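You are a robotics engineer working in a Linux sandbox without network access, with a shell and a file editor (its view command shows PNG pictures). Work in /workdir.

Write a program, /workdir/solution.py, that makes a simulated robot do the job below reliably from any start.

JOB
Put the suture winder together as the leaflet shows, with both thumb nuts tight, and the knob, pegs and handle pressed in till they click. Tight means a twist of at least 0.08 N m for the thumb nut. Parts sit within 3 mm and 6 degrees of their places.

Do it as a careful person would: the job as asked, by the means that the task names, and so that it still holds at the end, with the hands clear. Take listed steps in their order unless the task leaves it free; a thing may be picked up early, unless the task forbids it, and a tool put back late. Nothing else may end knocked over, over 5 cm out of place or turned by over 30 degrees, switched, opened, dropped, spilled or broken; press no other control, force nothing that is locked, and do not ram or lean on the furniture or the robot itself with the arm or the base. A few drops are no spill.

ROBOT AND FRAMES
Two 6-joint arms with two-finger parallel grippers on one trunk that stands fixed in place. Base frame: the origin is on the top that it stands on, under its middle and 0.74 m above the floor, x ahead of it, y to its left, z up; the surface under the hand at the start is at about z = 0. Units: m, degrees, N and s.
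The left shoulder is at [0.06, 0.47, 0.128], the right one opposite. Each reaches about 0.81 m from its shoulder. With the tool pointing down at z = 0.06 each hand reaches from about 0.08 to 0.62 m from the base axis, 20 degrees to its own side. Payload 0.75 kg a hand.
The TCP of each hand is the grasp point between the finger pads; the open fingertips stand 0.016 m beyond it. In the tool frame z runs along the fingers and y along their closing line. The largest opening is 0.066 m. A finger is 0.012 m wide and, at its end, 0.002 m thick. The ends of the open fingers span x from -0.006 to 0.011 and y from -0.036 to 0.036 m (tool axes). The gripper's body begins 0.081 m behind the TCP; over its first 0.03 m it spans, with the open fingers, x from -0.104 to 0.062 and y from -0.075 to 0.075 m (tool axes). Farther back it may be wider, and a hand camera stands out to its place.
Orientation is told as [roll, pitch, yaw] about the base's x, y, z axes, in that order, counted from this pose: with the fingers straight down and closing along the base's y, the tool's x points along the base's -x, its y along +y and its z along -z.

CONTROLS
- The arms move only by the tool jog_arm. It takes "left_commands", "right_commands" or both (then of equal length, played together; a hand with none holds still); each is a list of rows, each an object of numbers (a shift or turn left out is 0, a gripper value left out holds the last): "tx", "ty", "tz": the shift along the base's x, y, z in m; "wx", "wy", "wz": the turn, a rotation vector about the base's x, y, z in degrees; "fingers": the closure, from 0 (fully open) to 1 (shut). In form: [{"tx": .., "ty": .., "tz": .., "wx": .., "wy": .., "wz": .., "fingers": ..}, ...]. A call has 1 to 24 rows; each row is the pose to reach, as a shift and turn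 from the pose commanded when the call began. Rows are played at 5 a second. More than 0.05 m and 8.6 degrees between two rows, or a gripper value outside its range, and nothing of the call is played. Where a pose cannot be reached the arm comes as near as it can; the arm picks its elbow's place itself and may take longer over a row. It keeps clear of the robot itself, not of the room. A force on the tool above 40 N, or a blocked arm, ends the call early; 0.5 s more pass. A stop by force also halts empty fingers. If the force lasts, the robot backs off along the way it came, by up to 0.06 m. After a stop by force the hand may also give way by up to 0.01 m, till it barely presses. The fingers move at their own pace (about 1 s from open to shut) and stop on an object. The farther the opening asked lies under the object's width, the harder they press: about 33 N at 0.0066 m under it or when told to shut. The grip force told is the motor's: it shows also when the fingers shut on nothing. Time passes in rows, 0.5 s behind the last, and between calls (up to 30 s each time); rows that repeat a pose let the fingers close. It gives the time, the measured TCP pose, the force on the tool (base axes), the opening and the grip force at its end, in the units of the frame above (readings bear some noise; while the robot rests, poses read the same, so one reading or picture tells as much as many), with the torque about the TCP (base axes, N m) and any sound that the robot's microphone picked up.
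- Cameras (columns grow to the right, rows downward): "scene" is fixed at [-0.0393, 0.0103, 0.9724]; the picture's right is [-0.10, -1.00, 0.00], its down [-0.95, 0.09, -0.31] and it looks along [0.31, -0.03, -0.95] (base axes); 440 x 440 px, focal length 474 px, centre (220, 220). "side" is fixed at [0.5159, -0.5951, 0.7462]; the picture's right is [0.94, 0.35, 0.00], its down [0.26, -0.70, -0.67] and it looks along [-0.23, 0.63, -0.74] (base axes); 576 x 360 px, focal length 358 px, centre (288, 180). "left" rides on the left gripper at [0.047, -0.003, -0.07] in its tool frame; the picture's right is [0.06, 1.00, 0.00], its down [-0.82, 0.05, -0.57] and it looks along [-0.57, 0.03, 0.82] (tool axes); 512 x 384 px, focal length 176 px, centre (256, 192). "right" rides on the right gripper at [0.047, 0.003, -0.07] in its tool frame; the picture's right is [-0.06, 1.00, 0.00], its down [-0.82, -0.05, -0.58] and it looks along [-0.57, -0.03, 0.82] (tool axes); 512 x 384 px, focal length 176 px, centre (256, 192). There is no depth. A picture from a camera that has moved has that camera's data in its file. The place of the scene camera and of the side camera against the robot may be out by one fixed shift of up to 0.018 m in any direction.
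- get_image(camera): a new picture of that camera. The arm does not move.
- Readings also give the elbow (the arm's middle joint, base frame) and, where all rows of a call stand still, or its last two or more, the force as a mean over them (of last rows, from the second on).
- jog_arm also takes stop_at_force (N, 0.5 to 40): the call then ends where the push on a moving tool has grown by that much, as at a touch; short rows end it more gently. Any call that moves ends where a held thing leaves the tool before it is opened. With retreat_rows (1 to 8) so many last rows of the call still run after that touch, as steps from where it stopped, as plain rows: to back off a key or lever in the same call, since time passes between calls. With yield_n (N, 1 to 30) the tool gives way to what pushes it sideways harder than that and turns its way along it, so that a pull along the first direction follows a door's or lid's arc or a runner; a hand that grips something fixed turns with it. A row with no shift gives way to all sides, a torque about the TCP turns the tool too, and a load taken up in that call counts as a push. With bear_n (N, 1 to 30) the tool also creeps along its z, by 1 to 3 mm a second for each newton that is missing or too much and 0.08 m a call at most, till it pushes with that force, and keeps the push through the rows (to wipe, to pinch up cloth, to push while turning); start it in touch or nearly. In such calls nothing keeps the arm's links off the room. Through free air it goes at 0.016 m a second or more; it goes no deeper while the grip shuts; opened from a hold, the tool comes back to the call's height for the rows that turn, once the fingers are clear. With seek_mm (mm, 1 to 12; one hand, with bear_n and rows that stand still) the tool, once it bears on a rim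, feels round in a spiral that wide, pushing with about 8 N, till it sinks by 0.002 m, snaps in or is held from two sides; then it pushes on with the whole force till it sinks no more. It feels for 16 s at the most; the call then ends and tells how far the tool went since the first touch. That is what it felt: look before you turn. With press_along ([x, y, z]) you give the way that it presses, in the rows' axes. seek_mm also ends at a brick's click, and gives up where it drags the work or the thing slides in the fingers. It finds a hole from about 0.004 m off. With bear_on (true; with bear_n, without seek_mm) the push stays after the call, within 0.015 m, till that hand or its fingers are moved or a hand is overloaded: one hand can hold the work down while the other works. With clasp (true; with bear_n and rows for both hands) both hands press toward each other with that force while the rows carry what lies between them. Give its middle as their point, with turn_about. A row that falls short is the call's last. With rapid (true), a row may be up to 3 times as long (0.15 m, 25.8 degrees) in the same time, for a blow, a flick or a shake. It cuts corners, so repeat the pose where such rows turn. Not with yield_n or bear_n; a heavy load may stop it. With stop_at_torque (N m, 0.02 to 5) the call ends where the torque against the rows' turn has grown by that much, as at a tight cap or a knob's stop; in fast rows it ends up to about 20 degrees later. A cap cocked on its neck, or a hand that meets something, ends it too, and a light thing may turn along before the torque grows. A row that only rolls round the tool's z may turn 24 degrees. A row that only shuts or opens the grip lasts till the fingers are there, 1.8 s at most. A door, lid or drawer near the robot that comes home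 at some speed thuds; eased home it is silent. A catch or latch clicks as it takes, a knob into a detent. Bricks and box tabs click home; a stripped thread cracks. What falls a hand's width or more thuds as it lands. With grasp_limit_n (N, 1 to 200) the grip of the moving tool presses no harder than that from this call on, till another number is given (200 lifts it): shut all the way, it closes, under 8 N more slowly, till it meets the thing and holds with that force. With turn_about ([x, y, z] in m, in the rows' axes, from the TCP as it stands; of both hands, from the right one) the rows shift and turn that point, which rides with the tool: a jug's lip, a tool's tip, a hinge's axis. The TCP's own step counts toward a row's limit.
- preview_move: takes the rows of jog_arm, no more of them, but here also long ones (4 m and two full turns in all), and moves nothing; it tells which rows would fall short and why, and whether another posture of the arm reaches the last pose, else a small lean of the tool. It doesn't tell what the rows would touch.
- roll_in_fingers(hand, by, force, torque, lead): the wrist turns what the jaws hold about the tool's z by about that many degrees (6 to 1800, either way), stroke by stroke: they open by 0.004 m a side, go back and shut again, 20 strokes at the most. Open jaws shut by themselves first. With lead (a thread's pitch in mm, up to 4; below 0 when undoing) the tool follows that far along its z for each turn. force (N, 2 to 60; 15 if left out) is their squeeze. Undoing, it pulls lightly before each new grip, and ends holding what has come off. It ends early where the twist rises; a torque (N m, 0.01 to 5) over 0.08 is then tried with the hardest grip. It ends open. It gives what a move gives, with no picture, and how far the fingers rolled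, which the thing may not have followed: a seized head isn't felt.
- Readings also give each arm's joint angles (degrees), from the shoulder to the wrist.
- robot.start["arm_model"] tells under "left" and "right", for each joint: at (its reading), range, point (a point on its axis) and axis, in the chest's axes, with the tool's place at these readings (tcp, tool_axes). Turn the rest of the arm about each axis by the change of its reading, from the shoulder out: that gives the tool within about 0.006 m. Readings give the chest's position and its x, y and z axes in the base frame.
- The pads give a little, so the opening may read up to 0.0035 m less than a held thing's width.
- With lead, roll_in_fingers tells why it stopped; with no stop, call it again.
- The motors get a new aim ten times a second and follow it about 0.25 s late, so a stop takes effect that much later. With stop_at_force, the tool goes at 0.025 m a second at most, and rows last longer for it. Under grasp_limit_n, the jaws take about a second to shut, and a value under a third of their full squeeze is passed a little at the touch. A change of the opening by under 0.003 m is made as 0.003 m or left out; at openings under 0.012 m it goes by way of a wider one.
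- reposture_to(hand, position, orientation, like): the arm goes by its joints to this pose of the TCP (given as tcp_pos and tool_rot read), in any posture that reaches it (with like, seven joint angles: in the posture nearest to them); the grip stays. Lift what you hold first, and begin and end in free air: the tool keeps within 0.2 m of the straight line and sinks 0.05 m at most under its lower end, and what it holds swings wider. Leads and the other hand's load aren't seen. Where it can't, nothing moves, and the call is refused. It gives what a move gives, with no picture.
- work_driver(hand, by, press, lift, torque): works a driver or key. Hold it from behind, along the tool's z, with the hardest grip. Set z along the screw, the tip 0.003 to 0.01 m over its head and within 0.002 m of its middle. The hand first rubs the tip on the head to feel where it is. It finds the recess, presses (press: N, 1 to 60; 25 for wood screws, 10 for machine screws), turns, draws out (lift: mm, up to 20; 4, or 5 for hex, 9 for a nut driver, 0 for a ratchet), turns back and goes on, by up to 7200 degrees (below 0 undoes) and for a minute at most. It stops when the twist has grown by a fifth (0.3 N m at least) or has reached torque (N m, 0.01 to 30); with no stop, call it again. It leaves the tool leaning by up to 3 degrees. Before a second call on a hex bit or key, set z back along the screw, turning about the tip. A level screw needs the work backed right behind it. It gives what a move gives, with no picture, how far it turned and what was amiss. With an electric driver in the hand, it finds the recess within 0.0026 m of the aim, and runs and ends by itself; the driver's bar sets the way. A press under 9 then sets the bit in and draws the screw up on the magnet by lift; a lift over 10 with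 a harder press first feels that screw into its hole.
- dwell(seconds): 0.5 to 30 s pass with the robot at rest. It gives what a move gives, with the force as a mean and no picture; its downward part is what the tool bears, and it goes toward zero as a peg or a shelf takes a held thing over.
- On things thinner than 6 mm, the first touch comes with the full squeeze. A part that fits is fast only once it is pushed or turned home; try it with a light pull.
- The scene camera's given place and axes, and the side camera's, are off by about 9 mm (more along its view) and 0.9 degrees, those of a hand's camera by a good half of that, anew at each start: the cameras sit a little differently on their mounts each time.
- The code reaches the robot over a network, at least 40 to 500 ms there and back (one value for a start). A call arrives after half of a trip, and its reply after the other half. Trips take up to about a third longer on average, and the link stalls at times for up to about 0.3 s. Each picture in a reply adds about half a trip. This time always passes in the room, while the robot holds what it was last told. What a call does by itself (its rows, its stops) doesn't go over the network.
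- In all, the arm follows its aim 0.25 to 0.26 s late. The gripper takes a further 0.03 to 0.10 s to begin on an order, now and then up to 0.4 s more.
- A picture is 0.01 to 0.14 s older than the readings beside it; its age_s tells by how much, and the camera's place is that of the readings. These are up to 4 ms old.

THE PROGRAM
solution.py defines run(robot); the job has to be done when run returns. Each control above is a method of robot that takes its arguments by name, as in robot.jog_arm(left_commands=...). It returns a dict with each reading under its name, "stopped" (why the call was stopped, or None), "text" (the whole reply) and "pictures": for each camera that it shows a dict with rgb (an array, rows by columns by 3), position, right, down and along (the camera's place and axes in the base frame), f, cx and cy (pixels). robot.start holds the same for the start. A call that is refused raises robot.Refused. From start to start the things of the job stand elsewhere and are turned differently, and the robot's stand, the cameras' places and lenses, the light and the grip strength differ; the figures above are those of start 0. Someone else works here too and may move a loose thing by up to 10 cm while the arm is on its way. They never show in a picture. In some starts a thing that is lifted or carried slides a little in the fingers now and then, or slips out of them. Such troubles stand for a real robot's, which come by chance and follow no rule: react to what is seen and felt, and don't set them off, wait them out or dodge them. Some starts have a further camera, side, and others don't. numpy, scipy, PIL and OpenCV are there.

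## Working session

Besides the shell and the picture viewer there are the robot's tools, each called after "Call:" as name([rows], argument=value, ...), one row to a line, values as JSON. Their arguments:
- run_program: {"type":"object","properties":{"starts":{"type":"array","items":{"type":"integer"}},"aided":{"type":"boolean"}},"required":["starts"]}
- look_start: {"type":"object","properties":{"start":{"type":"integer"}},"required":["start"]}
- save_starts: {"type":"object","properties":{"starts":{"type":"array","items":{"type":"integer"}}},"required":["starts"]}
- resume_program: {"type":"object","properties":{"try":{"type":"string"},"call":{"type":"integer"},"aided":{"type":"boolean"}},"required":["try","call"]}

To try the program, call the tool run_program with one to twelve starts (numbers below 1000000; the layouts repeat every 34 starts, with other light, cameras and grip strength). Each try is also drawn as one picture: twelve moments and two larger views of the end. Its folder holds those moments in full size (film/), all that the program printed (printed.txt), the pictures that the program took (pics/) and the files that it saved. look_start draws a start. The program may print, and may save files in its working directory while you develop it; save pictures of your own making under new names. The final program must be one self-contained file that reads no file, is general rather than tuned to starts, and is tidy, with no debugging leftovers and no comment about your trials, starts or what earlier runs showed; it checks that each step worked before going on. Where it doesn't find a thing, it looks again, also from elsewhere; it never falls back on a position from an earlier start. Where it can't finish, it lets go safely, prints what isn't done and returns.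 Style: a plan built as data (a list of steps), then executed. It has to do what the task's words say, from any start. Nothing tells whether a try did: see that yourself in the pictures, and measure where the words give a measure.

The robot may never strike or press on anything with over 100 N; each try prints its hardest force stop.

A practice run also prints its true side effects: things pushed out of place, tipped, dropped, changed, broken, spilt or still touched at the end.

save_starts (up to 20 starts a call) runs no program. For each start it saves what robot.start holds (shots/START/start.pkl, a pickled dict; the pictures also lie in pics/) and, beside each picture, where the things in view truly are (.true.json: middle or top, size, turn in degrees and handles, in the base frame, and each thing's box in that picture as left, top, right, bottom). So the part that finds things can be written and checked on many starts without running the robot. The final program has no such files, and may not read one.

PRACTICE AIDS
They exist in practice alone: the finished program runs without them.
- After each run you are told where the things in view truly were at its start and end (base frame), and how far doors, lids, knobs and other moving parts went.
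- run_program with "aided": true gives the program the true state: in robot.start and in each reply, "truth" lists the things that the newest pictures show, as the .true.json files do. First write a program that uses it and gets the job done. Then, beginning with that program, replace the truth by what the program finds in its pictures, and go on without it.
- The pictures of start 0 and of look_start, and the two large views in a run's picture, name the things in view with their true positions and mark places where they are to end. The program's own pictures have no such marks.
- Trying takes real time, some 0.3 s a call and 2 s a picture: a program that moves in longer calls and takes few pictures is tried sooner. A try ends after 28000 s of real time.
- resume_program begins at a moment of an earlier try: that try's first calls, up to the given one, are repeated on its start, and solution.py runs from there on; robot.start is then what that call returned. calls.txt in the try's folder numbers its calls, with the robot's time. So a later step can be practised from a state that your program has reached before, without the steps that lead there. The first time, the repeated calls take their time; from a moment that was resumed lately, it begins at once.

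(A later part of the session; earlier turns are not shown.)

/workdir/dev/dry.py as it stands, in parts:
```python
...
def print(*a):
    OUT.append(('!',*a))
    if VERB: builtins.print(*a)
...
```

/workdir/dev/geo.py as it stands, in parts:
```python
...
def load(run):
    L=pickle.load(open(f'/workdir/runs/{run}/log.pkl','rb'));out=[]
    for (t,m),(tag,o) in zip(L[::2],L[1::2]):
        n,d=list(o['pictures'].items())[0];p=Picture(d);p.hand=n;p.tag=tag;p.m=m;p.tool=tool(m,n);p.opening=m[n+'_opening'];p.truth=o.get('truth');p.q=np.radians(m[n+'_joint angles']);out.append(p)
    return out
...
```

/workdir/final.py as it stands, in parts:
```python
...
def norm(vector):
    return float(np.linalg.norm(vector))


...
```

Call:
run_program(starts=[116,117,118,119,120,121,122,123,124,125,126,127])

```text
start 116: the program ran to its end; ended at 1047 s after 607 calls; force stops 0; side effects: none; picture: runs/063_start116/film.png
truly, at the start (base frame, m): winder base middle [0.283, -0.052, 0.04], turned 7.0 degrees; yellow line reel middle [0.419, 0.21, 0.055], turned -75.0 degrees; reel axle middle [0.348, 0.27, 0.022], turned 165.0 degrees; guide roller middle [0.396, 0.369, 0.01], turned 175.0 degrees; winding wheel middle [0.426, -0.246, 0.014], turned -106.0 degrees; crank wheel middle [0.129, -0.267, 0.014], turned 12.0 degrees; axle knob middle [0.318, 0.202, 0.022], turned 156.0 degrees; thumb nut middle [0.226, -0.256, 0.006], turned -100.0 degrees; thumb nut middle [0.315, -0.191, 0.006], turned -142.0 degrees; winding peg middle [0.313, -0.258, 0.038], turned -90.0 degrees; winding peg middle [0.312, -0.303, 0.038], turned -90.0 degrees; crank handle middle [0.19, -0.386, 0.008], turned -75.0 degrees; spool rest middle [0.383, 0.227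, 0.017], turned -114.0 degrees; peg block middle [0.312, -0.303, 0.009], turned -90.0 degrees; leaflet middle [0.62, -0.018, 0.133], turned -90.0 degrees
truly, at the end (base frame, m): winder base middle [0.283, -0.052, 0.04], turned 7.0 degrees; yellow line reel middle [0.193, -0.037, 0.061], turned -83.0 degrees; reel axle middle [0.191, -0.038, 0.066], turned 97.0 degrees; guide roller middle [0.203, -0.121, 0.062], turned -79.0 degrees; winding wheel middle [0.318, -0.083, 0.032], turned 6.0 degrees; crank wheel middle [0.374, -0.029, 0.032], turned 10.0 degrees; axle knob middle [0.221, -0.035, 0.066], turned -83.0 degrees; thumb nut middle [0.317, -0.083, 0.053], turned -18.0 degrees; thumb nut middle [0.374, -0.029, 0.053], turned -4.0 degrees; winding peg middle [0.29, -0.087, 0.052], turned -134.0 degrees; winding peg middle [0.347, -0.08, 0.052], turned 164.0 degrees; crank handle middle [0.398, -0.025, 0.043], turned -77.0 degrees; peg block middle [0.312, -0.302, 0.009], turned -91.0 degrees; spool rest middle [0.384, 0.226, 0.017], turned -114.0 degrees
Done: mount the reel.
Done: mount the axle.
Done: mount the knob.
Done: mount the roller.
Done: mount the winding wheel.
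Done: mount the crank wheel.
Done: mount the first nut.
Done: tighten the first nut.
Done: mount the second nut.
Mishap with the second nut: the fingers slid off the second nut.
Done: tighten the second nut.
Done: mount the handle.
Done: mount the first peg.
Done: mount the second peg.
Done: straighten the winding wheel.
Done: straighten the crank wheel.

start 117: the program ran to its end; ended at 1227 s after 668 calls; force stops 0; side effects: none; picture: runs/063_start117/film.png
truly, at the start (base frame, m): winder base middle [0.356, 0.032, 0.04], turned 165.0 degrees; yellow line reel middle [0.46, 0.31, 0.055], turned -47.0 degrees; reel axle middle [0.369, 0.329, 0.022], turned -167.0 degrees; guide roller middle [0.141, -0.029, 0.01], turned -57.0 degrees; winding wheel middle [0.544, -0.322, 0.014], turned -28.0 degrees; crank wheel middle [0.433, -0.361, 0.014], turned 97.0 degrees; axle knob middle [0.375, 0.255, 0.022], turned -176.0 degrees; thumb nut middle [0.355, -0.423, 0.006], turned 173.0 degrees; thumb nut middle [0.123, -0.143, 0.006], turned 160.0 degrees; winding peg middle [0.36, -0.136, 0.038], turned -115.0 degrees; winding peg middle [0.341, -0.176, 0.038], turned -115.0 degrees; crank handle middle [0.453, -0.225, 0.008], turned 149.0 degrees; peg block middle [0.341, -0.176, 0.009], turned -115.0 degrees; spool rest middle [0.42, 0.307, 0.017], turned -86.0 degrees; leaflet middle [0.632, -0.015, 0.133], turned -90.0 degrees
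truly, at the end (base frame, m): winder base middle [0.356, 0.032, 0.04], turned 165.0 degrees; yellow line reel middle [0.433, -0.014, 0.061], turned -105.0 degrees; reel axle middle [0.435, -0.015, 0.066], turned 75.0 degrees; guide roller middle [0.456, 0.065, 0.062], turned 8.0 degrees; winding wheel middle [0.336, 0.074, 0.032], turned -18.0 degrees; crank wheel middle [0.264, 0.044, 0.032], turned 166.0 degrees; axle knob middle [0.407, -0.008, 0.066], turned -105.0 degrees; thumb nut middle [0.336, 0.073, 0.053], turned -144.0 degrees; thumb nut middle [0.264, 0.044, 0.053], turned -82.0 degrees; winding peg middle [0.363, 0.065, 0.052], turned -4.0 degrees; winding peg middle [0.308, 0.082, 0.052], turned 153.0 degrees; crank handle middle [0.24, 0.05, 0.043], turned 138.0 degrees; spool rest middle [0.422, 0.307, 0.017], turned -85.0 degrees; peg block middle [0.337, -0.179, 0.009], turned -115.0 degrees
Done: mount the reel.
Done: mount the axle.
Done: mount the knob.
Done: mount the roller.
Done: mount the winding wheel.
Done: mount the crank wheel.
Done: mount the first nut.
Done: tighten the first nut.
Done: mount the second nut.
Done: tighten the second nut.
Done: mount the handle.
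Done: mount the first peg.
Done: mount the second peg.
Done: straighten the winding wheel.
Done: straighten the crank wheel.

start 118: the program ran to its end; ended at 1043 s after 576 calls; force stops 0; side effects: none; picture: runs/063_start118/film.png
truly, at the start (base frame, m): winder base middle [0.271, -0.015, 0.04], turned -90.0 degrees; yellow line reel middle [0.359, 0.275, 0.055], turned -51.0 degrees; reel axle middle [0.269, 0.3, 0.022], turned -171.0 degrees; guide roller middle [0.172, 0.261, 0.01], turned 95.0 degrees; winding wheel middle [0.07, -0.104, 0.014], turned -175.0 degrees; crank wheel middle [0.056, -0.322, 0.014], turned -30.0 degrees; axle knob middle [0.271, 0.226, 0.022], turned 180.0 degrees; thumb nut middle [0.388, -0.064, 0.006], turned -44.0 degrees; thumb nut middle [0.307, -0.273, 0.006], turned 8.0 degrees; winding peg middle [0.207, -0.271, 0.038], turned -70.0 degrees; winding peg middle [0.222, -0.313, 0.038], turned -70.0 degrees; crank handle middle [0.514, -0.352, 0.008], turned -51.0 degrees; leaflet middle [0.523, -0.018, 0.133], turned -90.0 degrees; spool rest middle [0.319, 0.275, 0.017], turned -90.0 degrees; peg block middle [0.222, -0.313, 0.009], turned -70.0 degrees
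truly, at the end (base frame, m): winder base middle [0.271, -0.015, 0.04], turned -90.0 degrees; yellow line reel middle [0.297, 0.072, 0.061], turned 0.0 degrees; reel axle middle [0.296, 0.073, 0.066], turned 0.0 degrees; guide roller middle [0.212, 0.073, 0.062], turned -5.0 degrees; winding wheel middle [0.236, -0.045, 0.032], turned -92.0 degrees; crank wheel middle [0.283, -0.107, 0.032], turned -89.0 degrees; axle knob middle [0.296, 0.044, 0.066], turned -180.0 degrees; thumb nut middle [0.283, -0.107, 0.053], turned -153.0 degrees; thumb nut middle [0.236, -0.045, 0.053], turned 20.0 degrees; winding peg middle [0.237, -0.016, 0.052], turned 1.0 degrees; winding peg middle [0.235, -0.074, 0.052], turned -160.0 degrees; crank handle middle [0.283, -0.132, 0.043], turned -75.0 degrees; peg block middle [0.22, -0.314, 0.009], turned -70.0 degrees; spool rest middle [0.319, 0.275, 0.017], turned -90.0 degrees
Done: mount the reel.
Done: mount the axle.
Done: mount the knob.
Done: mount the roller.
Done: mount the winding wheel.
Done: mount the crank wheel.
Mishap with the first nut: the first nut isn't where it was seen.
Done: mount the first nut.
Done: tighten the first nut.
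Done: mount the second nut.
Done: tighten the second nut.
Done: mount the handle.
Done: mount the first peg.
Done: mount the second peg.
Done: straighten the winding wheel.
Done: straighten the crank wheel.

start 119: the program ran to its end; ended at 1037 s after 584 calls; force stops 0; side effects: none; picture: runs/063_start119/film.png
truly, at the start (base frame, m): winder base middle [0.263, -0.04, 0.04], turned 7.0 degrees; yellow line reel middle [0.367, 0.22, 0.055], turned -47.0 degrees; reel axle middle [0.275, 0.239, 0.022], turned -167.0 degrees; guide roller middle [0.446, -0.038, 0.01], turned 171.0 degrees; winding wheel middle [0.391, -0.205, 0.014], turned -166.0 degrees; crank wheel middle [0.077, -0.253, 0.014], turned 20.0 degrees; axle knob middle [0.282, 0.165, 0.022], turned -176.0 degrees; thumb nut middle [0.341, -0.293, 0.006], turned -90.0 degrees; thumb nut middle [0.198, -0.234, 0.006], turned -140.0 degrees; winding peg middle [0.262, -0.263, 0.038], turned -93.0 degrees; winding peg middle [0.26, -0.308, 0.038], turned -93.0 degrees; crank handle middle [0.537, -0.283, 0.008], turned -37.0 degrees; spool rest middle [0.327, 0.217, 0.017], turned -86.0 degrees; peg block middle [0.26, -0.308, 0.009], turned -93.0 degrees; leaflet middle [0.582, -0.015, 0.133], turned -90.0 degrees
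truly, at the end (base frame, m): winder base middle [0.263, -0.04, 0.04], turned 7.0 degrees; yellow line reel middle [0.174, -0.025, 0.061], turned 97.0 degrees; reel axle middle [0.172, -0.026, 0.066], turned 97.0 degrees; guide roller middle [0.183, -0.108, 0.062], turned -91.0 degrees; winding wheel middle [0.297, -0.071, 0.032], turned 8.0 degrees; crank wheel middle [0.353, -0.017, 0.032], turned 9.0 degrees; axle knob middle [0.202, -0.023, 0.066], turned -83.0 degrees; thumb nut middle [0.353, -0.017, 0.053], turned 54.0 degrees; thumb nut middle [0.297, -0.071, 0.053], turned -69.0 degrees; winding peg middle [0.325, -0.068, 0.052], turned -153.0 degrees; winding peg middle [0.268, -0.075, 0.052], turned -179.0 degrees; crank handle middle [0.377, -0.013, 0.043], turned -79.0 degrees; peg block middle [0.258, -0.308, 0.009], turned -93.0 degrees; spool rest middle [0.329, 0.217, 0.017], turned -86.0 degrees
Done: mount the reel.
Done: mount the axle.
Done: mount the knob.
Done: mount the roller.
Mishap with the winding wheel: the winding wheel isn't where it was seen.
Done: mount the winding wheel.
Done: mount the crank wheel.
Done: mount the first nut.
Done: tighten the first nut.
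Done: mount the second nut.
Done: tighten the second nut.
Done: mount the handle.
Done: mount the first peg.
Done: mount the second peg.
Done: straighten the winding wheel.
Done: straighten the crank wheel.

start 120: the program ran to its end; ended at 1011 s after 644 calls; force stops 0; side effects: none; picture: runs/063_start120/film.png
truly, at the start (base frame, m): winder base middle [0.403, 0.019, 0.04], turned -90.0 degrees; yellow line reel middle [0.438, 0.305, 0.055], turned -57.0 degrees; reel axle middle [0.35, 0.339, 0.022], turned -177.0 degrees; guide roller middle [0.259, -0.154, 0.01], turned 6.0 degrees; winding wheel middle [0.54, -0.347, 0.014], turned 87.0 degrees; crank wheel middle [0.048, -0.129, 0.014], turned -96.0 degrees; axle knob middle [0.345, 0.265, 0.022], turned 174.0 degrees; thumb nut middle [0.318, -0.174, 0.006], turned 31.0 degrees; thumb nut middle [0.406, -0.392, 0.006], turned -11.0 degrees; winding peg middle [0.341, -0.273, 0.038], turned -106.0 degrees; winding peg middle [0.329, -0.317, 0.038], turned -106.0 degrees; crank handle middle [0.455, -0.258, 0.008], turned -108.0 degrees; peg block middle [0.329, -0.317, 0.009], turned -106.0 degrees; spool rest middle [0.398, 0.309, 0.017], turned -95.0 degrees; leaflet middle [0.621, -0.035, 0.133], turned -92.0 degrees
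truly, at the end (base frame, m): winder base middle [0.403, 0.019, 0.04], turned -90.0 degrees; yellow line reel middle [0.429, 0.106, 0.061], turned 0.0 degrees; reel axle middle [0.428, 0.108, 0.066], turned 0.0 degrees; guide roller middle [0.345, 0.107, 0.062], turned 130.0 degrees; winding wheel middle [0.368, -0.011, 0.032], turned 89.0 degrees; crank wheel middle [0.415, -0.074, 0.032], turned -89.0 degrees; axle knob middle [0.428, 0.078, 0.066], turned 0.0 degrees; thumb nut middle [0.368, -0.011, 0.053], turned -80.0 degrees; thumb nut middle [0.414, -0.074, 0.053], turned -75.0 degrees; winding peg middle [0.367, -0.039, 0.052], turned 151.0 degrees; winding peg middle [0.368, 0.018, 0.052], turned -133.0 degrees; crank handle middle [0.415, -0.099, 0.043], turned -67.0 degrees; peg block middle [0.327, -0.317, 0.009], turned -106.0 degrees; spool rest middle [0.398, 0.309, 0.017], turned -95.0 degrees
Done: mount the reel.
Done: mount the axle.
Done: mount the knob.
Done: mount the roller.
Done: mount the winding wheel.
Done: mount the crank wheel.
Done: mount the first nut.
Done: tighten the first nut.
Done: mount the second nut.
Done: tighten the second nut.
Done: mount the handle.
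Done: mount the first peg.
Done: mount the second peg.
Done: straighten the winding wheel.
Done: straighten the crank wheel.

start 121: the program ran to its end; ended at 991 s after 581 calls; force stops 0; side effects: none; picture: runs/063_start121/film.png
truly, at the start (base frame, m): winder base middle [0.32, 0.013, 0.04], turned -104.0 degrees; yellow line reel middle [0.383, 0.295, 0.055], turned -64.0 degrees; reel axle middle [0.301, 0.339, 0.022], turned 176.0 degrees; guide roller middle [0.154, 0.215, 0.01], turned 11.0 degrees; winding wheel middle [0.432, -0.294, 0.014], turned -7.0 degrees; crank wheel middle [0.401, -0.46, 0.014], turned -119.0 degrees; axle knob middle [0.286, 0.266, 0.022], turned 167.0 degrees; thumb nut middle [0.17, -0.253, 0.006], turned -34.0 degrees; thumb nut middle [0.16, -0.329, 0.006], turned -109.0 degrees; winding peg middle [0.317, -0.224, 0.038], turned -88.0 degrees; winding peg middle [0.318, -0.269, 0.038], turned -88.0 degrees; crank handle middle [0.632, -0.266, 0.008], turned 34.0 degrees; leaflet middle [0.6, -0.007, 0.133], turned -80.0 degrees; peg block middle [0.318, -0.269, 0.009], turned -88.0 degrees; spool rest middle [0.344, 0.304, 0.017], turned -103.0 degrees
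truly, at the end (base frame, m): winder base middle [0.32, 0.013, 0.04], turned -104.0 degrees; yellow line reel middle [0.366, 0.092, 0.061], turned -14.0 degrees; reel axle middle [0.366, 0.094, 0.066], turned -14.0 degrees; guide roller middle [0.285, 0.112, 0.062], turned 66.0 degrees; winding wheel middle [0.279, -0.008, 0.032], turned 79.0 degrees; crank wheel middle [0.311, -0.079, 0.032], turned -106.0 degrees; axle knob middle [0.359, 0.066, 0.066], turned 166.0 degrees; thumb nut middle [0.31, -0.079, 0.053], turned -14.0 degrees; thumb nut middle [0.279, -0.008, 0.053], turned 117.0 degrees; winding peg middle [0.285, 0.02, 0.052], turned -46.0 degrees; winding peg middle [0.274, -0.037, 0.052], turned -93.0 degrees; crank handle middle [0.304, -0.103, 0.043], turned -38.0 degrees; spool rest middle [0.346, 0.303, 0.017], turned -102.0 degrees; peg block middle [0.317, -0.27, 0.009], turned -88.0 degrees
Done: mount the reel.
Done: mount the axle.
Done: mount the knob.
Done: mount the roller.
Done: mount the winding wheel.
Done: mount the crank wheel.
Done: mount the first nut.
Done: tighten the first nut.
Done: mount the second nut.
Done: tighten the second nut.
Done: mount the handle.
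Done: mount the first peg.
Done: mount the second peg.
Done: straighten the winding wheel.
Done: straighten the crank wheel.

start 122: the program ran to its end; ended at 1195 s after 660 calls; force stops 0; side effects: none; picture: runs/063_start122/film.png
truly, at the start (base frame, m): winder base middle [0.222, -0.046, 0.04], turned -160.0 degrees; yellow line reel middle [0.284, 0.272, 0.055], turned -35.0 degrees; reel axle middle [0.19, 0.273, 0.022], turned -155.0 degrees; guide roller middle [0.324, 0.118, 0.01], turned 125.0 degrees; winding wheel middle [0.437, -0.251, 0.014], turned -31.0 degrees; crank wheel middle [0.545, -0.408, 0.014], turned 48.0 degrees; axle knob middle [0.212, 0.201, 0.022], turned -164.0 degrees; thumb nut middle [0.194, -0.351, 0.006], turned 121.0 degrees; thumb nut middle [0.411, -0.341, 0.006], turned 152.0 degrees; winding peg middle [0.328, -0.269, 0.038], turned -88.0 degrees; winding peg middle [0.33, -0.314, 0.038], turned -88.0 degrees; crank handle middle [0.548, -0.267, 0.008], turned -76.0 degrees; spool rest middle [0.245, 0.262, 0.017], turned -74.0 degrees; peg block middle [0.33, -0.314, 0.009], turned -88.0 degrees; leaflet middle [0.625, -0.011, 0.133], turned -88.0 degrees
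truly, at the end (base frame, m): winder base middle [0.222, -0.046, 0.04], turned -160.0 degrees; yellow line reel middle [0.314, -0.041, 0.061], turned -71.0 degrees; reel axle middle [0.315, -0.039, 0.066], turned -70.0 degrees; guide roller middle [0.286, 0.038, 0.062], turned 24.0 degrees; winding wheel middle [0.183, -0.023, 0.032], turned 20.0 degrees; crank wheel middle [0.139, -0.088, 0.032], turned -160.0 degrees; axle knob middle [0.287, -0.049, 0.066], turned -70.0 degrees; thumb nut middle [0.182, -0.023, 0.053], turned 88.0 degrees; thumb nut middle [0.139, -0.088, 0.053], turned 83.0 degrees; winding peg middle [0.156, -0.033, 0.052], turned -113.0 degrees; winding peg middle [0.21, -0.013, 0.052], turned 178.0 degrees; crank handle middle [0.116, -0.096, 0.043], turned -152.0 degrees; peg block middle [0.33, -0.315, 0.009], turned -88.0 degrees; spool rest middle [0.241, 0.258, 0.017], turned -71.0 degrees
Done: mount the reel.
Mishap with the axle: the fingers didn't shut squarely on the axle.
Mishap with the axle: the fingers didn't shut squarely on the axle.
Done: mount the axle.
Done: mount the knob.
Done: mount the roller.
Done: mount the winding wheel.
Done: mount the crank wheel.
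Mishap with the first nut: the first nut isn't where it was seen.
Done: mount the first nut.
Done: tighten the first nut.
Mishap with the second nut: the second nut slipped out of the right hand.
Done: mount the second nut.
Done: tighten the second nut.
Done: mount the handle.
Done: mount the first peg.
Done: mount the second peg.
Done: straighten the winding wheel.
Done: straighten the crank wheel.

start 123: the program ran to its end; ended at 1100 s after 612 calls; force stops 0; side effects: none; picture: runs/063_start123/film.png
truly, at the start (base frame, m): winder base middle [0.368, 0.005, 0.04], turned -93.0 degrees; yellow line reel middle [0.361, 0.275, 0.055], turned -68.0 degrees; reel axle middle [0.282, 0.326, 0.022], turned 172.0 degrees; guide roller middle [0.105, 0.059, 0.01], turned 71.0 degrees; winding wheel middle [0.14, -0.232, 0.014], turned -41.0 degrees; crank wheel middle [0.392, -0.304, 0.014], turned 96.0 degrees; axle knob middle [0.262, 0.254, 0.022], turned 163.0 degrees; thumb nut middle [0.193, 0.12, 0.006], turned 113.0 degrees; thumb nut middle [0.216, 0.027, 0.006], turned -87.0 degrees; winding peg middle [0.287, -0.194, 0.038], turned -101.0 degrees; winding peg middle [0.278, -0.238, 0.038], turned -101.0 degrees; crank handle middle [0.259, -0.421, 0.008], turned -123.0 degrees; spool rest middle [0.323, 0.287, 0.017], turned -107.0 degrees; leaflet middle [0.575, 0.007, 0.133], turned -89.0 degrees; peg block middle [0.278, -0.238, 0.009], turned -101.0 degrees
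truly, at the end (base frame, m): winder base middle [0.368, 0.005, 0.04], turned -93.0 degrees; yellow line reel middle [0.398, 0.091, 0.061], turned -3.0 degrees; reel axle middle [0.398, 0.093, 0.066], turned -3.0 degrees; guide roller middle [0.315, 0.095, 0.062], turned -71.0 degrees; winding wheel middle [0.332, -0.023, 0.032], turned 88.0 degrees; crank wheel middle [0.376, -0.088, 0.032], turned -91.0 degrees; axle knob middle [0.396, 0.063, 0.066], turned 177.0 degrees; thumb nut middle [0.332, -0.023, 0.053], turned 169.0 degrees; thumb nut middle [0.376, -0.088, 0.053], turned -176.0 degrees; winding peg middle [0.333, 0.005, 0.052], turned 128.0 degrees; winding peg middle [0.331, -0.052, 0.052], turned -94.0 degrees; crank handle middle [0.375, -0.113, 0.043], turned -79.0 degrees; spool rest middle [0.323, 0.286, 0.017], turned -107.0 degrees; peg block middle [0.277, -0.24, 0.009], turned -101.0 degrees
Done: mount the reel.
Done: mount the axle.
Done: mount the knob.
Done: mount the roller.
Done: mount the winding wheel.
Done: mount the crank wheel.
Done: mount the first nut.
Done: tighten the first nut.
Mishap with the second nut: the second nut isn't where it was seen.
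Done: mount the second nut.
Done: tighten the second nut.
Done: mount the handle.
Done: mount the first peg.
Done: mount the second peg.
Done: straighten the winding wheel.
Done: straighten the crank wheel.

start 124: the program ran to its end; ended at 1192 s after 602 calls; force stops 0; side effects: none; picture: runs/063_start124/film.png
truly, at the start (base frame, m): winder base middle [0.35, -0.005, 0.04], turned -82.0 degrees; yellow line reel middle [0.419, 0.325, 0.055], turned -45.0 degrees; reel axle middle [0.327, 0.342, 0.022], turned -165.0 degrees; guide roller middle [0.117, 0.148, 0.01], turned 5.0 degrees; winding wheel middle [0.393, -0.246, 0.014], turned 179.0 degrees; crank wheel middle [0.518, -0.374, 0.014], turned 141.0 degrees; axle knob middle [0.335, 0.268, 0.022], turned -174.0 degrees; thumb nut middle [0.463, -0.203, 0.006], turned -100.0 degrees; thumb nut middle [0.331, -0.43, 0.006], turned -66.0 degrees; winding peg middle [0.251, -0.252, 0.038], turned -53.0 degrees; winding peg middle [0.278, -0.288, 0.038], turned -53.0 degrees; crank handle middle [0.153, -0.165, 0.008], turned -136.0 degrees; peg block middle [0.278, -0.288, 0.009], turned -53.0 degrees; spool rest middle [0.379, 0.321, 0.017], turned -84.0 degrees; leaflet middle [0.631, 0.027, 0.133], turned -90.0 degrees
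truly, at the end (base frame, m): winder base middle [0.35, -0.005, 0.04], turned -82.0 degrees; yellow line reel middle [0.365, 0.085, 0.061], turned 8.0 degrees; reel axle middle [0.363, 0.086, 0.066], turned 7.0 degrees; guide roller middle [0.282, 0.074, 0.062], turned -102.0 degrees; winding wheel middle [0.319, -0.039, 0.032], turned 97.0 degrees; crank wheel middle [0.374, -0.095, 0.032], turned -83.0 degrees; axle knob middle [0.367, 0.057, 0.066], turned 7.0 degrees; thumb nut middle [0.374, -0.095, 0.053], turned 55.0 degrees; thumb nut middle [0.32, -0.039, 0.053], turned 37.0 degrees; winding peg middle [0.323, -0.068, 0.052], turned 5.0 degrees; winding peg middle [0.316, -0.01, 0.052], turned 96.0 degrees; crank handle middle [0.377, -0.119, 0.043], turned -76.0 degrees; peg block middle [0.277, -0.289, 0.009], turned -54.0 degrees; spool rest middle [0.38, 0.322, 0.017], turned -84.0 degrees
Done: mount the reel.
Done: mount the axle.
Done: mount the knob.
Mishap with the roller: the roller sticks.
Done: mount the roller.
Done: mount the winding wheel.
Done: mount the crank wheel.
Done: mount the first nut.
Done: tighten the first nut.
Done: mount the second nut.
Done: tighten the second nut.
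Done: mount the handle.
Done: mount the first peg.
Done: mount the second peg.
Done: straighten the winding wheel.
Done: straighten the crank wheel.

start 125: the program ran to its end; ended at 1545 s after 892 calls; force stops 0; side effects: none; picture: runs/063_start125/film.png
truly, at the start (base frame, m): winder base middle [0.409, 0.019, 0.04], turned 86.0 degrees; yellow line reel middle [0.424, 0.315, 0.055], turned -53.0 degrees; reel axle middle [0.335, 0.344, 0.022], turned -173.0 degrees; guide roller middle [0.269, -0.053, 0.01], turned -43.0 degrees; winding wheel middle [0.48, -0.238, 0.014], turned -90.0 degrees; crank wheel middle [0.582, -0.308, 0.014], turned 165.0 degrees; axle knob middle [0.334, 0.269, 0.022], turned 178.0 degrees; thumb nut middle [0.323, -0.175, 0.006], turned 103.0 degrees; thumb nut middle [0.166, -0.008, 0.006], turned 70.0 degrees; winding peg middle [0.388, -0.295, 0.038], turned -116.0 degrees; winding peg middle [0.369, -0.336, 0.038], turned -116.0 degrees; crank handle middle [0.223, -0.293, 0.008], turned -9.0 degrees; spool rest middle [0.384, 0.316, 0.017], turned -92.0 degrees; peg block middle [0.369, -0.336, 0.009], turned -116.0 degrees; leaflet middle [0.634, -0.014, 0.133], turned -90.0 degrees
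truly, at the end (base frame, m): winder base middle [0.409, 0.019, 0.04], turned 86.0 degrees; yellow line reel middle [0.379, -0.065, 0.061], turned -4.0 degrees; reel axle middle [0.378, -0.067, 0.066], turned -4.0 degrees; guide roller middle [0.461, -0.073, 0.062], turned 63.0 degrees; winding wheel middle [0.446, 0.047, 0.032], turned -94.0 degrees; crank wheel middle [0.403, 0.112, 0.032], turned 84.0 degrees; axle knob middle [0.38, -0.038, 0.066], turned 176.0 degrees; thumb nut middle [0.446, 0.046, 0.053], turned -25.0 degrees; thumb nut middle [0.404, 0.112, 0.053], turned 95.0 degrees; winding peg middle [0.443, 0.017, 0.053], turned 128.0 degrees; winding peg middle [0.448, 0.075, 0.052], turned -165.0 degrees; crank handle middle [0.406, 0.137, 0.043], turned 51.0 degrees; peg block middle [0.373, -0.335, 0.009], turned -114.0 degrees; spool rest middle [0.387, 0.317, 0.017], turned -92.0 degrees
Done: mount the reel.
Done: mount the axle.
Done: mount the knob.
Done: mount the roller.
Done: mount the winding wheel.
Done: mount the crank wheel.
Done: mount the first nut.
Done: tighten the first nut.
Done: mount the second nut.
Done: tighten the second nut.
Mishap with the handle: the handle doesn't click.
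Done: mount the handle.
Done: mount the first peg.
Done: mount the second peg.
Done: straighten the winding wheel.
Done: straighten the crank wheel.

start 126: the program ran to its end; ended at 1118 s after 586 calls; force stops 0; side effects: none; picture: runs/063_start126/film.png
truly, at the start (base frame, m): winder base middle [0.322, 0.03, 0.04], turned -95.0 degrees; yellow line reel middle [0.404, 0.354, 0.055], turned -36.0 degrees; reel axle middle [0.31, 0.355, 0.022], turned -156.0 degrees; guide roller middle [0.187, 0.091, 0.01], turned 10.0 degrees; winding wheel middle [0.43, -0.292, 0.014], turned -98.0 degrees; crank wheel middle [0.09, -0.287, 0.014], turned -100.0 degrees; axle knob middle [0.33, 0.284, 0.022], turned -165.0 degrees; thumb nut middle [0.447, -0.019, 0.006], turned -122.0 degrees; thumb nut middle [0.124, 0.024, 0.006], turned 56.0 degrees; winding peg middle [0.283, -0.241, 0.038], turned -90.0 degrees; winding peg middle [0.282, -0.286, 0.038], turned -90.0 degrees; crank handle middle [0.251, -0.182, 0.008], turned 10.0 degrees; leaflet middle [0.582, 0.035, 0.133], turned -90.0 degrees; peg block middle [0.282, -0.286, 0.009], turned -90.0 degrees; spool rest middle [0.365, 0.344, 0.017], turned -75.0 degrees
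truly, at the end (base frame, m): winder base middle [0.322, 0.03, 0.04], turned -95.0 degrees; yellow line reel middle [0.355, 0.114, 0.061], turned -5.0 degrees; reel axle middle [0.354, 0.116, 0.066], turned -5.0 degrees; guide roller middle [0.272, 0.123, 0.062], turned 64.0 degrees; winding wheel middle [0.284, 0.003, 0.032], turned 83.0 degrees; crank wheel middle [0.325, -0.063, 0.032], turned -98.0 degrees; axle knob middle [0.352, 0.086, 0.066], turned -5.0 degrees; thumb nut middle [0.284, 0.003, 0.053], turned -104.0 degrees; thumb nut middle [0.325, -0.063, 0.053], turned -117.0 degrees; winding peg middle [0.287, 0.031, 0.052], turned -44.0 degrees; winding peg middle [0.28, -0.027, 0.052], turned -88.0 degrees; crank handle middle [0.322, -0.088, 0.043], turned -87.0 degrees; spool rest middle [0.366, 0.344, 0.017], turned -75.0 degrees; peg block middle [0.281, -0.287, 0.009], turned -91.0 degrees
Done: mount the reel.
Done: mount the axle.
Done: mount the knob.
Done: mount the roller.
Done: mount the winding wheel.
Done: mount the crank wheel.
Done: mount the first nut.
Done: tighten the first nut.
Done: mount the second nut.
Done: tighten the second nut.
Done: mount the handle.
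Done: mount the first peg.
Done: mount the second peg.
Done: straighten the winding wheel.
Done: straighten the crank wheel.

start 127: the program ran to its end; ended at 1203 s after 628 calls; force stops 0; side effects: none; picture: runs/063_start127/film.png
truly, at the start (base frame, m): winder base middle [0.232, 0.014, 0.04], turned 91.0 degrees; yellow line reel middle [0.46, 0.266, 0.055], turned -57.0 degrees; reel axle middle [0.373, 0.3, 0.022], turned -177.0 degrees; guide roller middle [0.297, 0.394, 0.01], turned -11.0 degrees; winding wheel middle [0.547, -0.25, 0.014], turned -15.0 degrees; crank wheel middle [0.382, -0.418, 0.014], turned 68.0 degrees; axle knob middle [0.368, 0.226, 0.022], turned 174.0 degrees; thumb nut middle [0.357, 0.031, 0.006], turned 155.0 degrees; thumb nut middle [0.451, -0.063, 0.006], turned 143.0 degrees; winding peg middle [0.381, -0.164, 0.038], turned -74.0 degrees; winding peg middle [0.393, -0.207, 0.038], turned -74.0 degrees; crank handle middle [0.244, -0.305, 0.008], turned -100.0 degrees; spool rest middle [0.421, 0.27, 0.017], turned -96.0 degrees; peg block middle [0.393, -0.207, 0.009], turned -74.0 degrees; leaflet middle [0.632, 0.034, 0.133], turned -90.0 degrees
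truly, at the end (base frame, m): winder base middle [0.232, 0.014, 0.04], turned 91.0 degrees; yellow line reel middle [0.207, -0.073, 0.061], turned 1.0 degrees; reel axle middle [0.208, -0.074, 0.066], turned -179.0 degrees; guide roller middle [0.291, -0.073, 0.062], turned 93.0 degrees; winding wheel middle [0.267, 0.045, 0.032], turned 93.0 degrees; crank wheel middle [0.219, 0.106, 0.032], turned 88.0 degrees; axle knob middle [0.208, -0.045, 0.066], turned 1.0 degrees; thumb nut middle [0.219, 0.106, 0.053], turned -18.0 degrees; thumb nut middle [0.267, 0.045, 0.053], turned 178.0 degrees; winding peg middle [0.268, 0.016, 0.052], turned 81.0 degrees; winding peg middle [0.265, 0.074, 0.052], turned -103.0 degrees; crank handle middle [0.22, 0.131, 0.043], turned -98.0 degrees; spool rest middle [0.421, 0.27, 0.017], turned -96.0 degrees; peg block middle [0.395, -0.207, 0.009], turned -74.0 degrees
Done: mount the reel.
Done: mount the axle.
Done: mount the knob.
Done: mount the roller.
Done: mount the winding wheel.
Done: mount the crank wheel.
Done: mount the first nut.
Done: tighten the first nut.
Mishap with the second nut: the second nut slipped out of the left hand.
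Done: mount the second nut.
Done: tighten the second nut.
Done: mount the handle.
Done: mount the first peg.
Done: mount the second peg.
Done: straighten the winding wheel.
Done: straighten the crank wheel.
```

```bash
cd /workdir && ls runs/063_start116 && head -c 1500 runs/063_start116/calls.txt && echo; ls tools dev
```

```text
calls.txt
film
film.png
pics
printed.txt
solution.py
1 1.3 s reposture_to
2 2.3 s reposture_to
3 4.7 s jog_arm
4 6.9 s jog_arm
5 7.0 s get_image
6 9.3 s jog_arm
7 9.4 s get_image
8 12.9 s jog_arm
9 13.0 s get_image
10 15.9 s jog_arm
11 18.5 s jog_arm
12 18.6 s get_image
13 20.5 s jog_arm
14 20.6 s get_image
15 23.9 s jog_arm
16 26.1 s jog_arm
17 26.2 s get_image
18 28.5 s jog_arm
19 28.6 s get_image
20 32.1 s jog_arm
21 32.2 s get_image
22 35.1 s jog_arm
23 37.9 s jog_arm
24 38.0 s get_image
25 39.9 s jog_arm
26 40.0 s get_image
27 50.5 s jog_arm
28 54.0 s jog_arm
29 54.0 s get_image
30 57.5 s jog_arm
31 57.6 s get_image
32 61.5 s jog_arm
33 65.1 s jog_arm
34 65.2 s get_image
35 68.5 s jog_arm
36 71.7 s jog_arm
37 74.9 s jog_arm
38 75.0 s get_image
39 77.7 s jog_arm
40 80.3 s jog_arm
41 83.7 s jog_arm
42 83.7 s get_image
43 87.2 s jog_arm
44 87.3 s get_image
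45 91.2 s jog_arm
46 94.8 s jog_arm
47 94.9 s get_image
48 98.2 s jog_arm
49 101.5 s jog_arm
50 104.7 s jog_arm
51 104.8 s get_image
52 124.2 s jog_arm
53 127.4 s jog_arm
54 127.5 s get_image
55 131.4 s jog_arm
56 131.5 s get_image
57 133.9 s jog_arm
58 136.3 s jog_arm
59 136.4 s get_image
60 140.8 s jog_arm
61 144.2 s jog_arm
62 144.2 s get_image
63 146.2 s jog_arm
64 146.3 s get_image
65 147.7 s jog_arm
66 148.7 s jog_arm
67 150.7 s jog_arm
68 150.8 s get_image
69 153.9 s jog_arm
70 156.7 s jog_arm
71 156.8 s get_image
72 158.4 s jog_arm
73 158.5 s get_image
74 159.7 s jog_arm
75 161.3 s jog_arm
76 162.6 s jog_arm
77 163.9 s jog_arm
78 166.8 s jog_arm
79 168.1 s jog_arm
8
dev:
base0.py
calls.py
cmp.py
dev_solution.py
dry.py
exp1.py
fake.py
faults.txt
geo.py
harness.py
lib.py
main.py
opts.py
pegset.py
replay.py
res.txt
res_knob.py
show.py
t_cal.py
t_cal2.py
t_fing.py
t_force.py
t_pins.py

tools:
__pycache__
build.py
ed.py
mont.py
pics.py
plot.py
rolls.py
sheet.py
stat.py
tr.py
```

View /workdir/runs/063_start116/film.png

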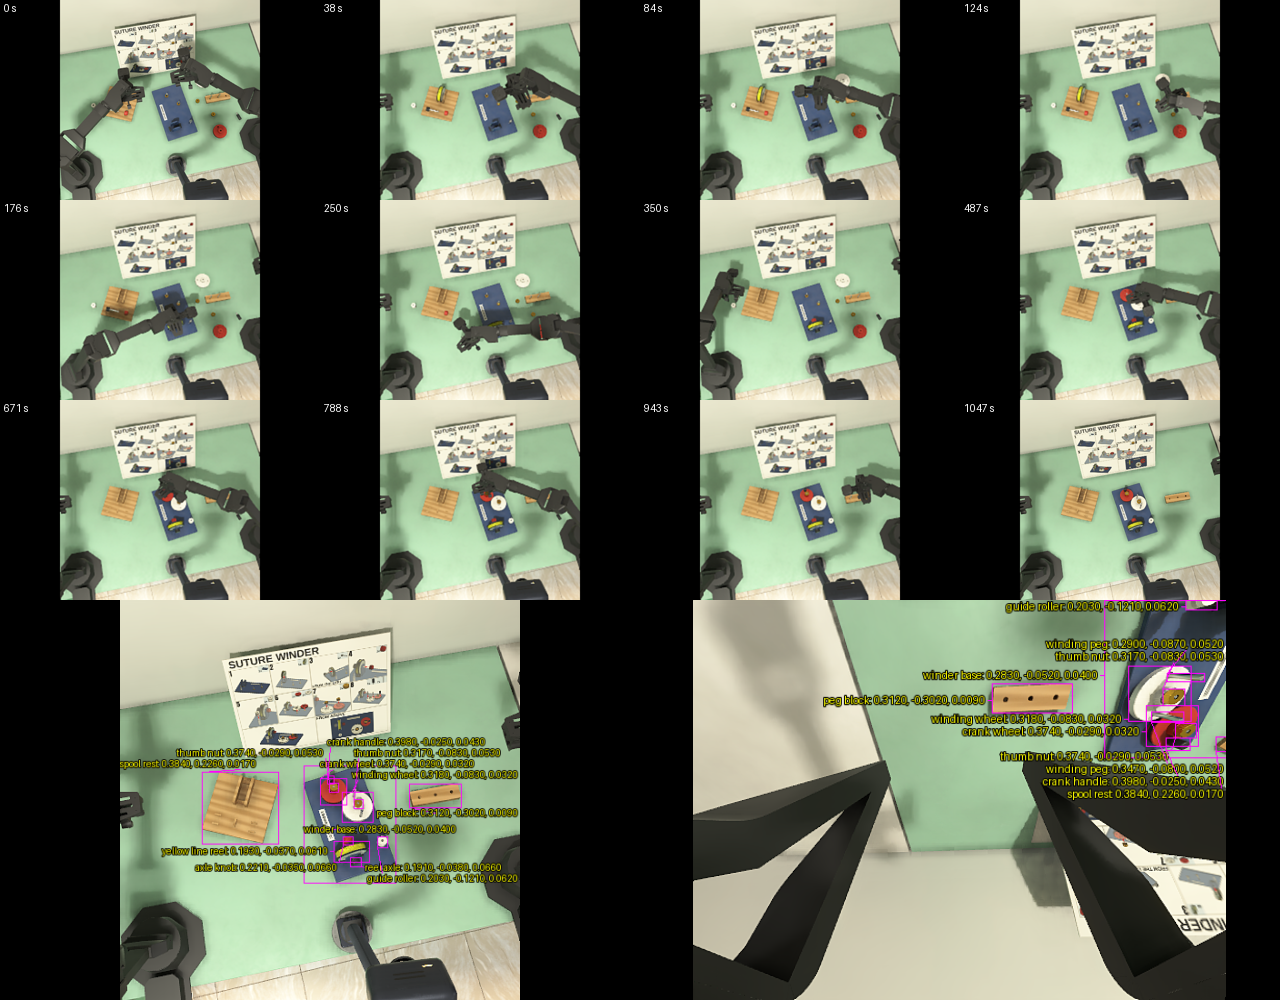

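```bash
cd /workdir && cat > tmp/check063.py <<'E'
import numpy as np
# base x,y,yaw | reel | axle | roller | white(x,y,z,yaw) | red(x,y,z,yaw) | knob | nut | nut | peg | peg | handle   (mm, deg)
R={
116:"283 -52 7|193 -37 61|191 -38 66|203 -121 62|318 -83 32 6|374 -29 32 10|221 -35 66|317 -83 53|374 -29 53|290 -87 52|347 -80 52|398 -25 43",
117:"356 32 165|433 -14 61|435 -15 66|456 65 62|336 74 32 -18|264 44 32 166|407 -8 66|336 73 53|264 44 53|363 65 52|308 82 52|240 50 43",
118:"271 -15 -90|297 72 61|296 73 66|212 73 62|236 -45 32 -92|283 -107 32 -89|296 44 66|283 -107 53|236 -45 53|237 -16 52|235 -74 52|283 -132 43",
119:"263 -40 7|174 -25 61|172 -26 66|183 -108 62|297 -71 32 8|353 -17 32 9|202 -23 66|353 -17 53|297 -71 53|325 -68 52|268 -75 52|377 -13 43",
120:"403 19 -90|429 106 61|428 108 66|345 107 62|368 -11 32 89|415 -74 32 -89|428 78 66|368 -11 53|414 -74 53|367 -39 52|368 18 52|415 -99 43",
121:"320 13 -104|366 92 61|366 94 66|285 112 62|279 -8 32 79|311 -79 32 -106|359 66 66|310 -79 53|279 -8 53|285 20 52|274 -37 52|304 -103 43",
122:"222 -46 -160|314 -41 61|315 -39 66|286 38 62|183 -23 32 20|139 -88 32 -160|287 -49 66|182 -23 53|139 -88 53|156 -33 52|210 -13 52|116 -96 43",
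123:"368 5 -93|398 91 61|398 93 66|315 95 62|332 -23 32 88|376 -88 32 -91|396 63 66|332 -23 53|376 -88 53|333 5 52|331 -52 52|375 -113 43",
124:"350 -5 -82|365 85 61|363 86 66|282 74 62|319 -39 32 97|374 -95 32 -83|367 57 66|374 -95 53|320 -39 53|323 -68 52|316 -10 52|377 -119 43",
125:"409 19 86|379 -65 61|378 -67 66|461 -73 62|446 47 32 -94|403 112 32 84|380 -38 66|446 46 53|404 112 53|443 17 53|448 75 52|406 137 43",
126:"322 30 -95|355 114 61|354 116 66|272 123 62|284 3 32 83|325 -63 32 -98|352 86 66|284 3 53|325 -63 53|287 31 52|280 -27 52|322 -88 43",
127:"232 14 91|207 -73 61|208 -74 66|291 -73 62|267 45 32 93|219 106 32 88|208 -45 66|219 106 53|267 45 53|268 16 52|265 74 52|220 131 43"}
names="reel axle roller white red knob nutA nutB pegA pegB handle".split()
L=[];
for s,t in R.items():
    p=[np.array(x.split(),float) for x in t.split('|')]
    b=p[0];a=np.radians(b[2]);M=np.array([[np.cos(a),np.sin(a)],[-np.sin(a),np.cos(a)]])
    loc=[np.r_[M@(q[:2]-b[:2]),q[2]] for q in p[1:]]
    loc[6:8]=sorted(loc[6:8],key=lambda v:v[0]);loc[8:10]=sorted(loc[8:10],key=lambda v:v[0])
    L.append(loc)
    print(s,'white turn',(p[4][3]-b[2]+90)%180-90,'red turn',(p[5][3]-b[2]+180)%360-180)
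L=np.array(L)
want={'reel':(-88,25,61),'roller':(-88,-58.3,62),'white':(30.3,-35.1,32),'red':(92.85,11.75,32),'nutA':(30.3,-35.1,53),'nutB':(92.85,11.75,53),'pegA':(1.3,-35.1,52),'pegB':(59.3,-35.1,52),'handle':(117.85,11.75,43)}
for k,n in enumerate(names):
    m=np.median(L[:,k],0);w=np.array(want.get(n,m))
    print(f"{n:7}",m.round(1),'worst off',np.linalg.norm(L[:,k]-w,axis=1).max().round(1))
E
python3 tmp/check063.py
```

```text
116 white turn -1.0 red turn 3.0
117 white turn -3.0 red turn 1.0
118 white turn -2.0 red turn 1.0
119 white turn 1.0 red turn 2.0
120 white turn -1.0 red turn 1.0
121 white turn 3.0 red turn -2.0
122 white turn 0.0 red turn 0.0
123 white turn 1.0 red turn 2.0
124 white turn -1.0 red turn -1.0
125 white turn 0.0 red turn -2.0
126 white turn -2.0 red turn -3.0
127 white turn 2.0 red turn -3.0
reel    [-87.   25.8  61. ] worst off 2.6
axle    [-88.5  25.   66. ] worst off 1.3
roller  [-88.  -57.8  62. ] worst off 2.0
white   [ 30.1 -35.   32. ] worst off 1.5
red     [92.4 11.9 32. ] worst off 2.3
knob    [-59.  25.  66.] worst off 1.8
nutA    [ 30. -35.  53.] worst off 1.0
nutB    [92.4 11.6 53. ] worst off 1.4
pegA    [  1.2 -35.   52. ] worst off 1.7
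pegB    [ 58.9 -35.4  52. ] worst off 2.6
handle  [117.1  12.   43. ] worst off 1.9
```

```bash
cd /workdir && cat tools/rolls.py | head -40; ls runs/062_start104; python3 - <<'E'
import pickle
L=pickle.load(open('runs/062_start104/log.pkl','rb'))
print(type(L),len(L)); e=L[400]; print(type(e), [type(x) for x in e] if isinstance(e,(list,tuple)) else e.keys())
print(str(e)[:900])
E
grep -n -i -E "twist|firm|tight" runs/062_start104/dev.txt | head -20 | cut -c1-200
```

```text
import pickle,numpy as np,sys
L=pickle.load(open(f'/workdir/runs/{sys.argv[1]}/log.pkl','rb'))
for n,tag,k,a,o in L['calls']:
    if int(sys.argv[2])<=n<=int(sys.argv[3]) and k!='get_image':
        h=a.get('hand') or ('left' if 'left_commands' in a else 'right');R=a.get(h+'_commands',[{}])
        print(n,k[:4],len(R),[round(R[-1].get(x,0)*s,1) for x,s in(('tx',1e3),('ty',1e3),('tz',1e3),('wz',1))],(np.array(o[h+'_tcp_pos'])*1000).round(1),'roll',o[h+'_joint angles'][-1],'F',o[h+'_force'],'T',o[h+'_ft_torque'][2],'op',o[h+'_opening'],o.get('heard',''),(o['stopped'] or '')[:60])
calls.txt
dev.txt
film
film.png
log.pkl
pics
printed.txt
solution.py
<class 'dict'> 3
203:== tighten first nut call 295 shot 75 t 518 real 373
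224:   firm 0.28 1.31 [-1.3 -5.  -0.3] 20.5
225:   firm 0.2 1.11 [ 0.  -1.1 -0.1] 20.5
227:Done: tighten the first nut.
246:== tighten second nut call 392 shot 84 t 711 real 475
267:   firm 0.21 0.91 [-0.3 -0.6  0.3] 20.5
268:   firm 0.25 0.83 [3.  2.5 0.2] 20.5
270:Done: tighten the second nut.Traceback (most recent call last):
  File "<stdin>", line 3, in <module>
KeyError: 400
```

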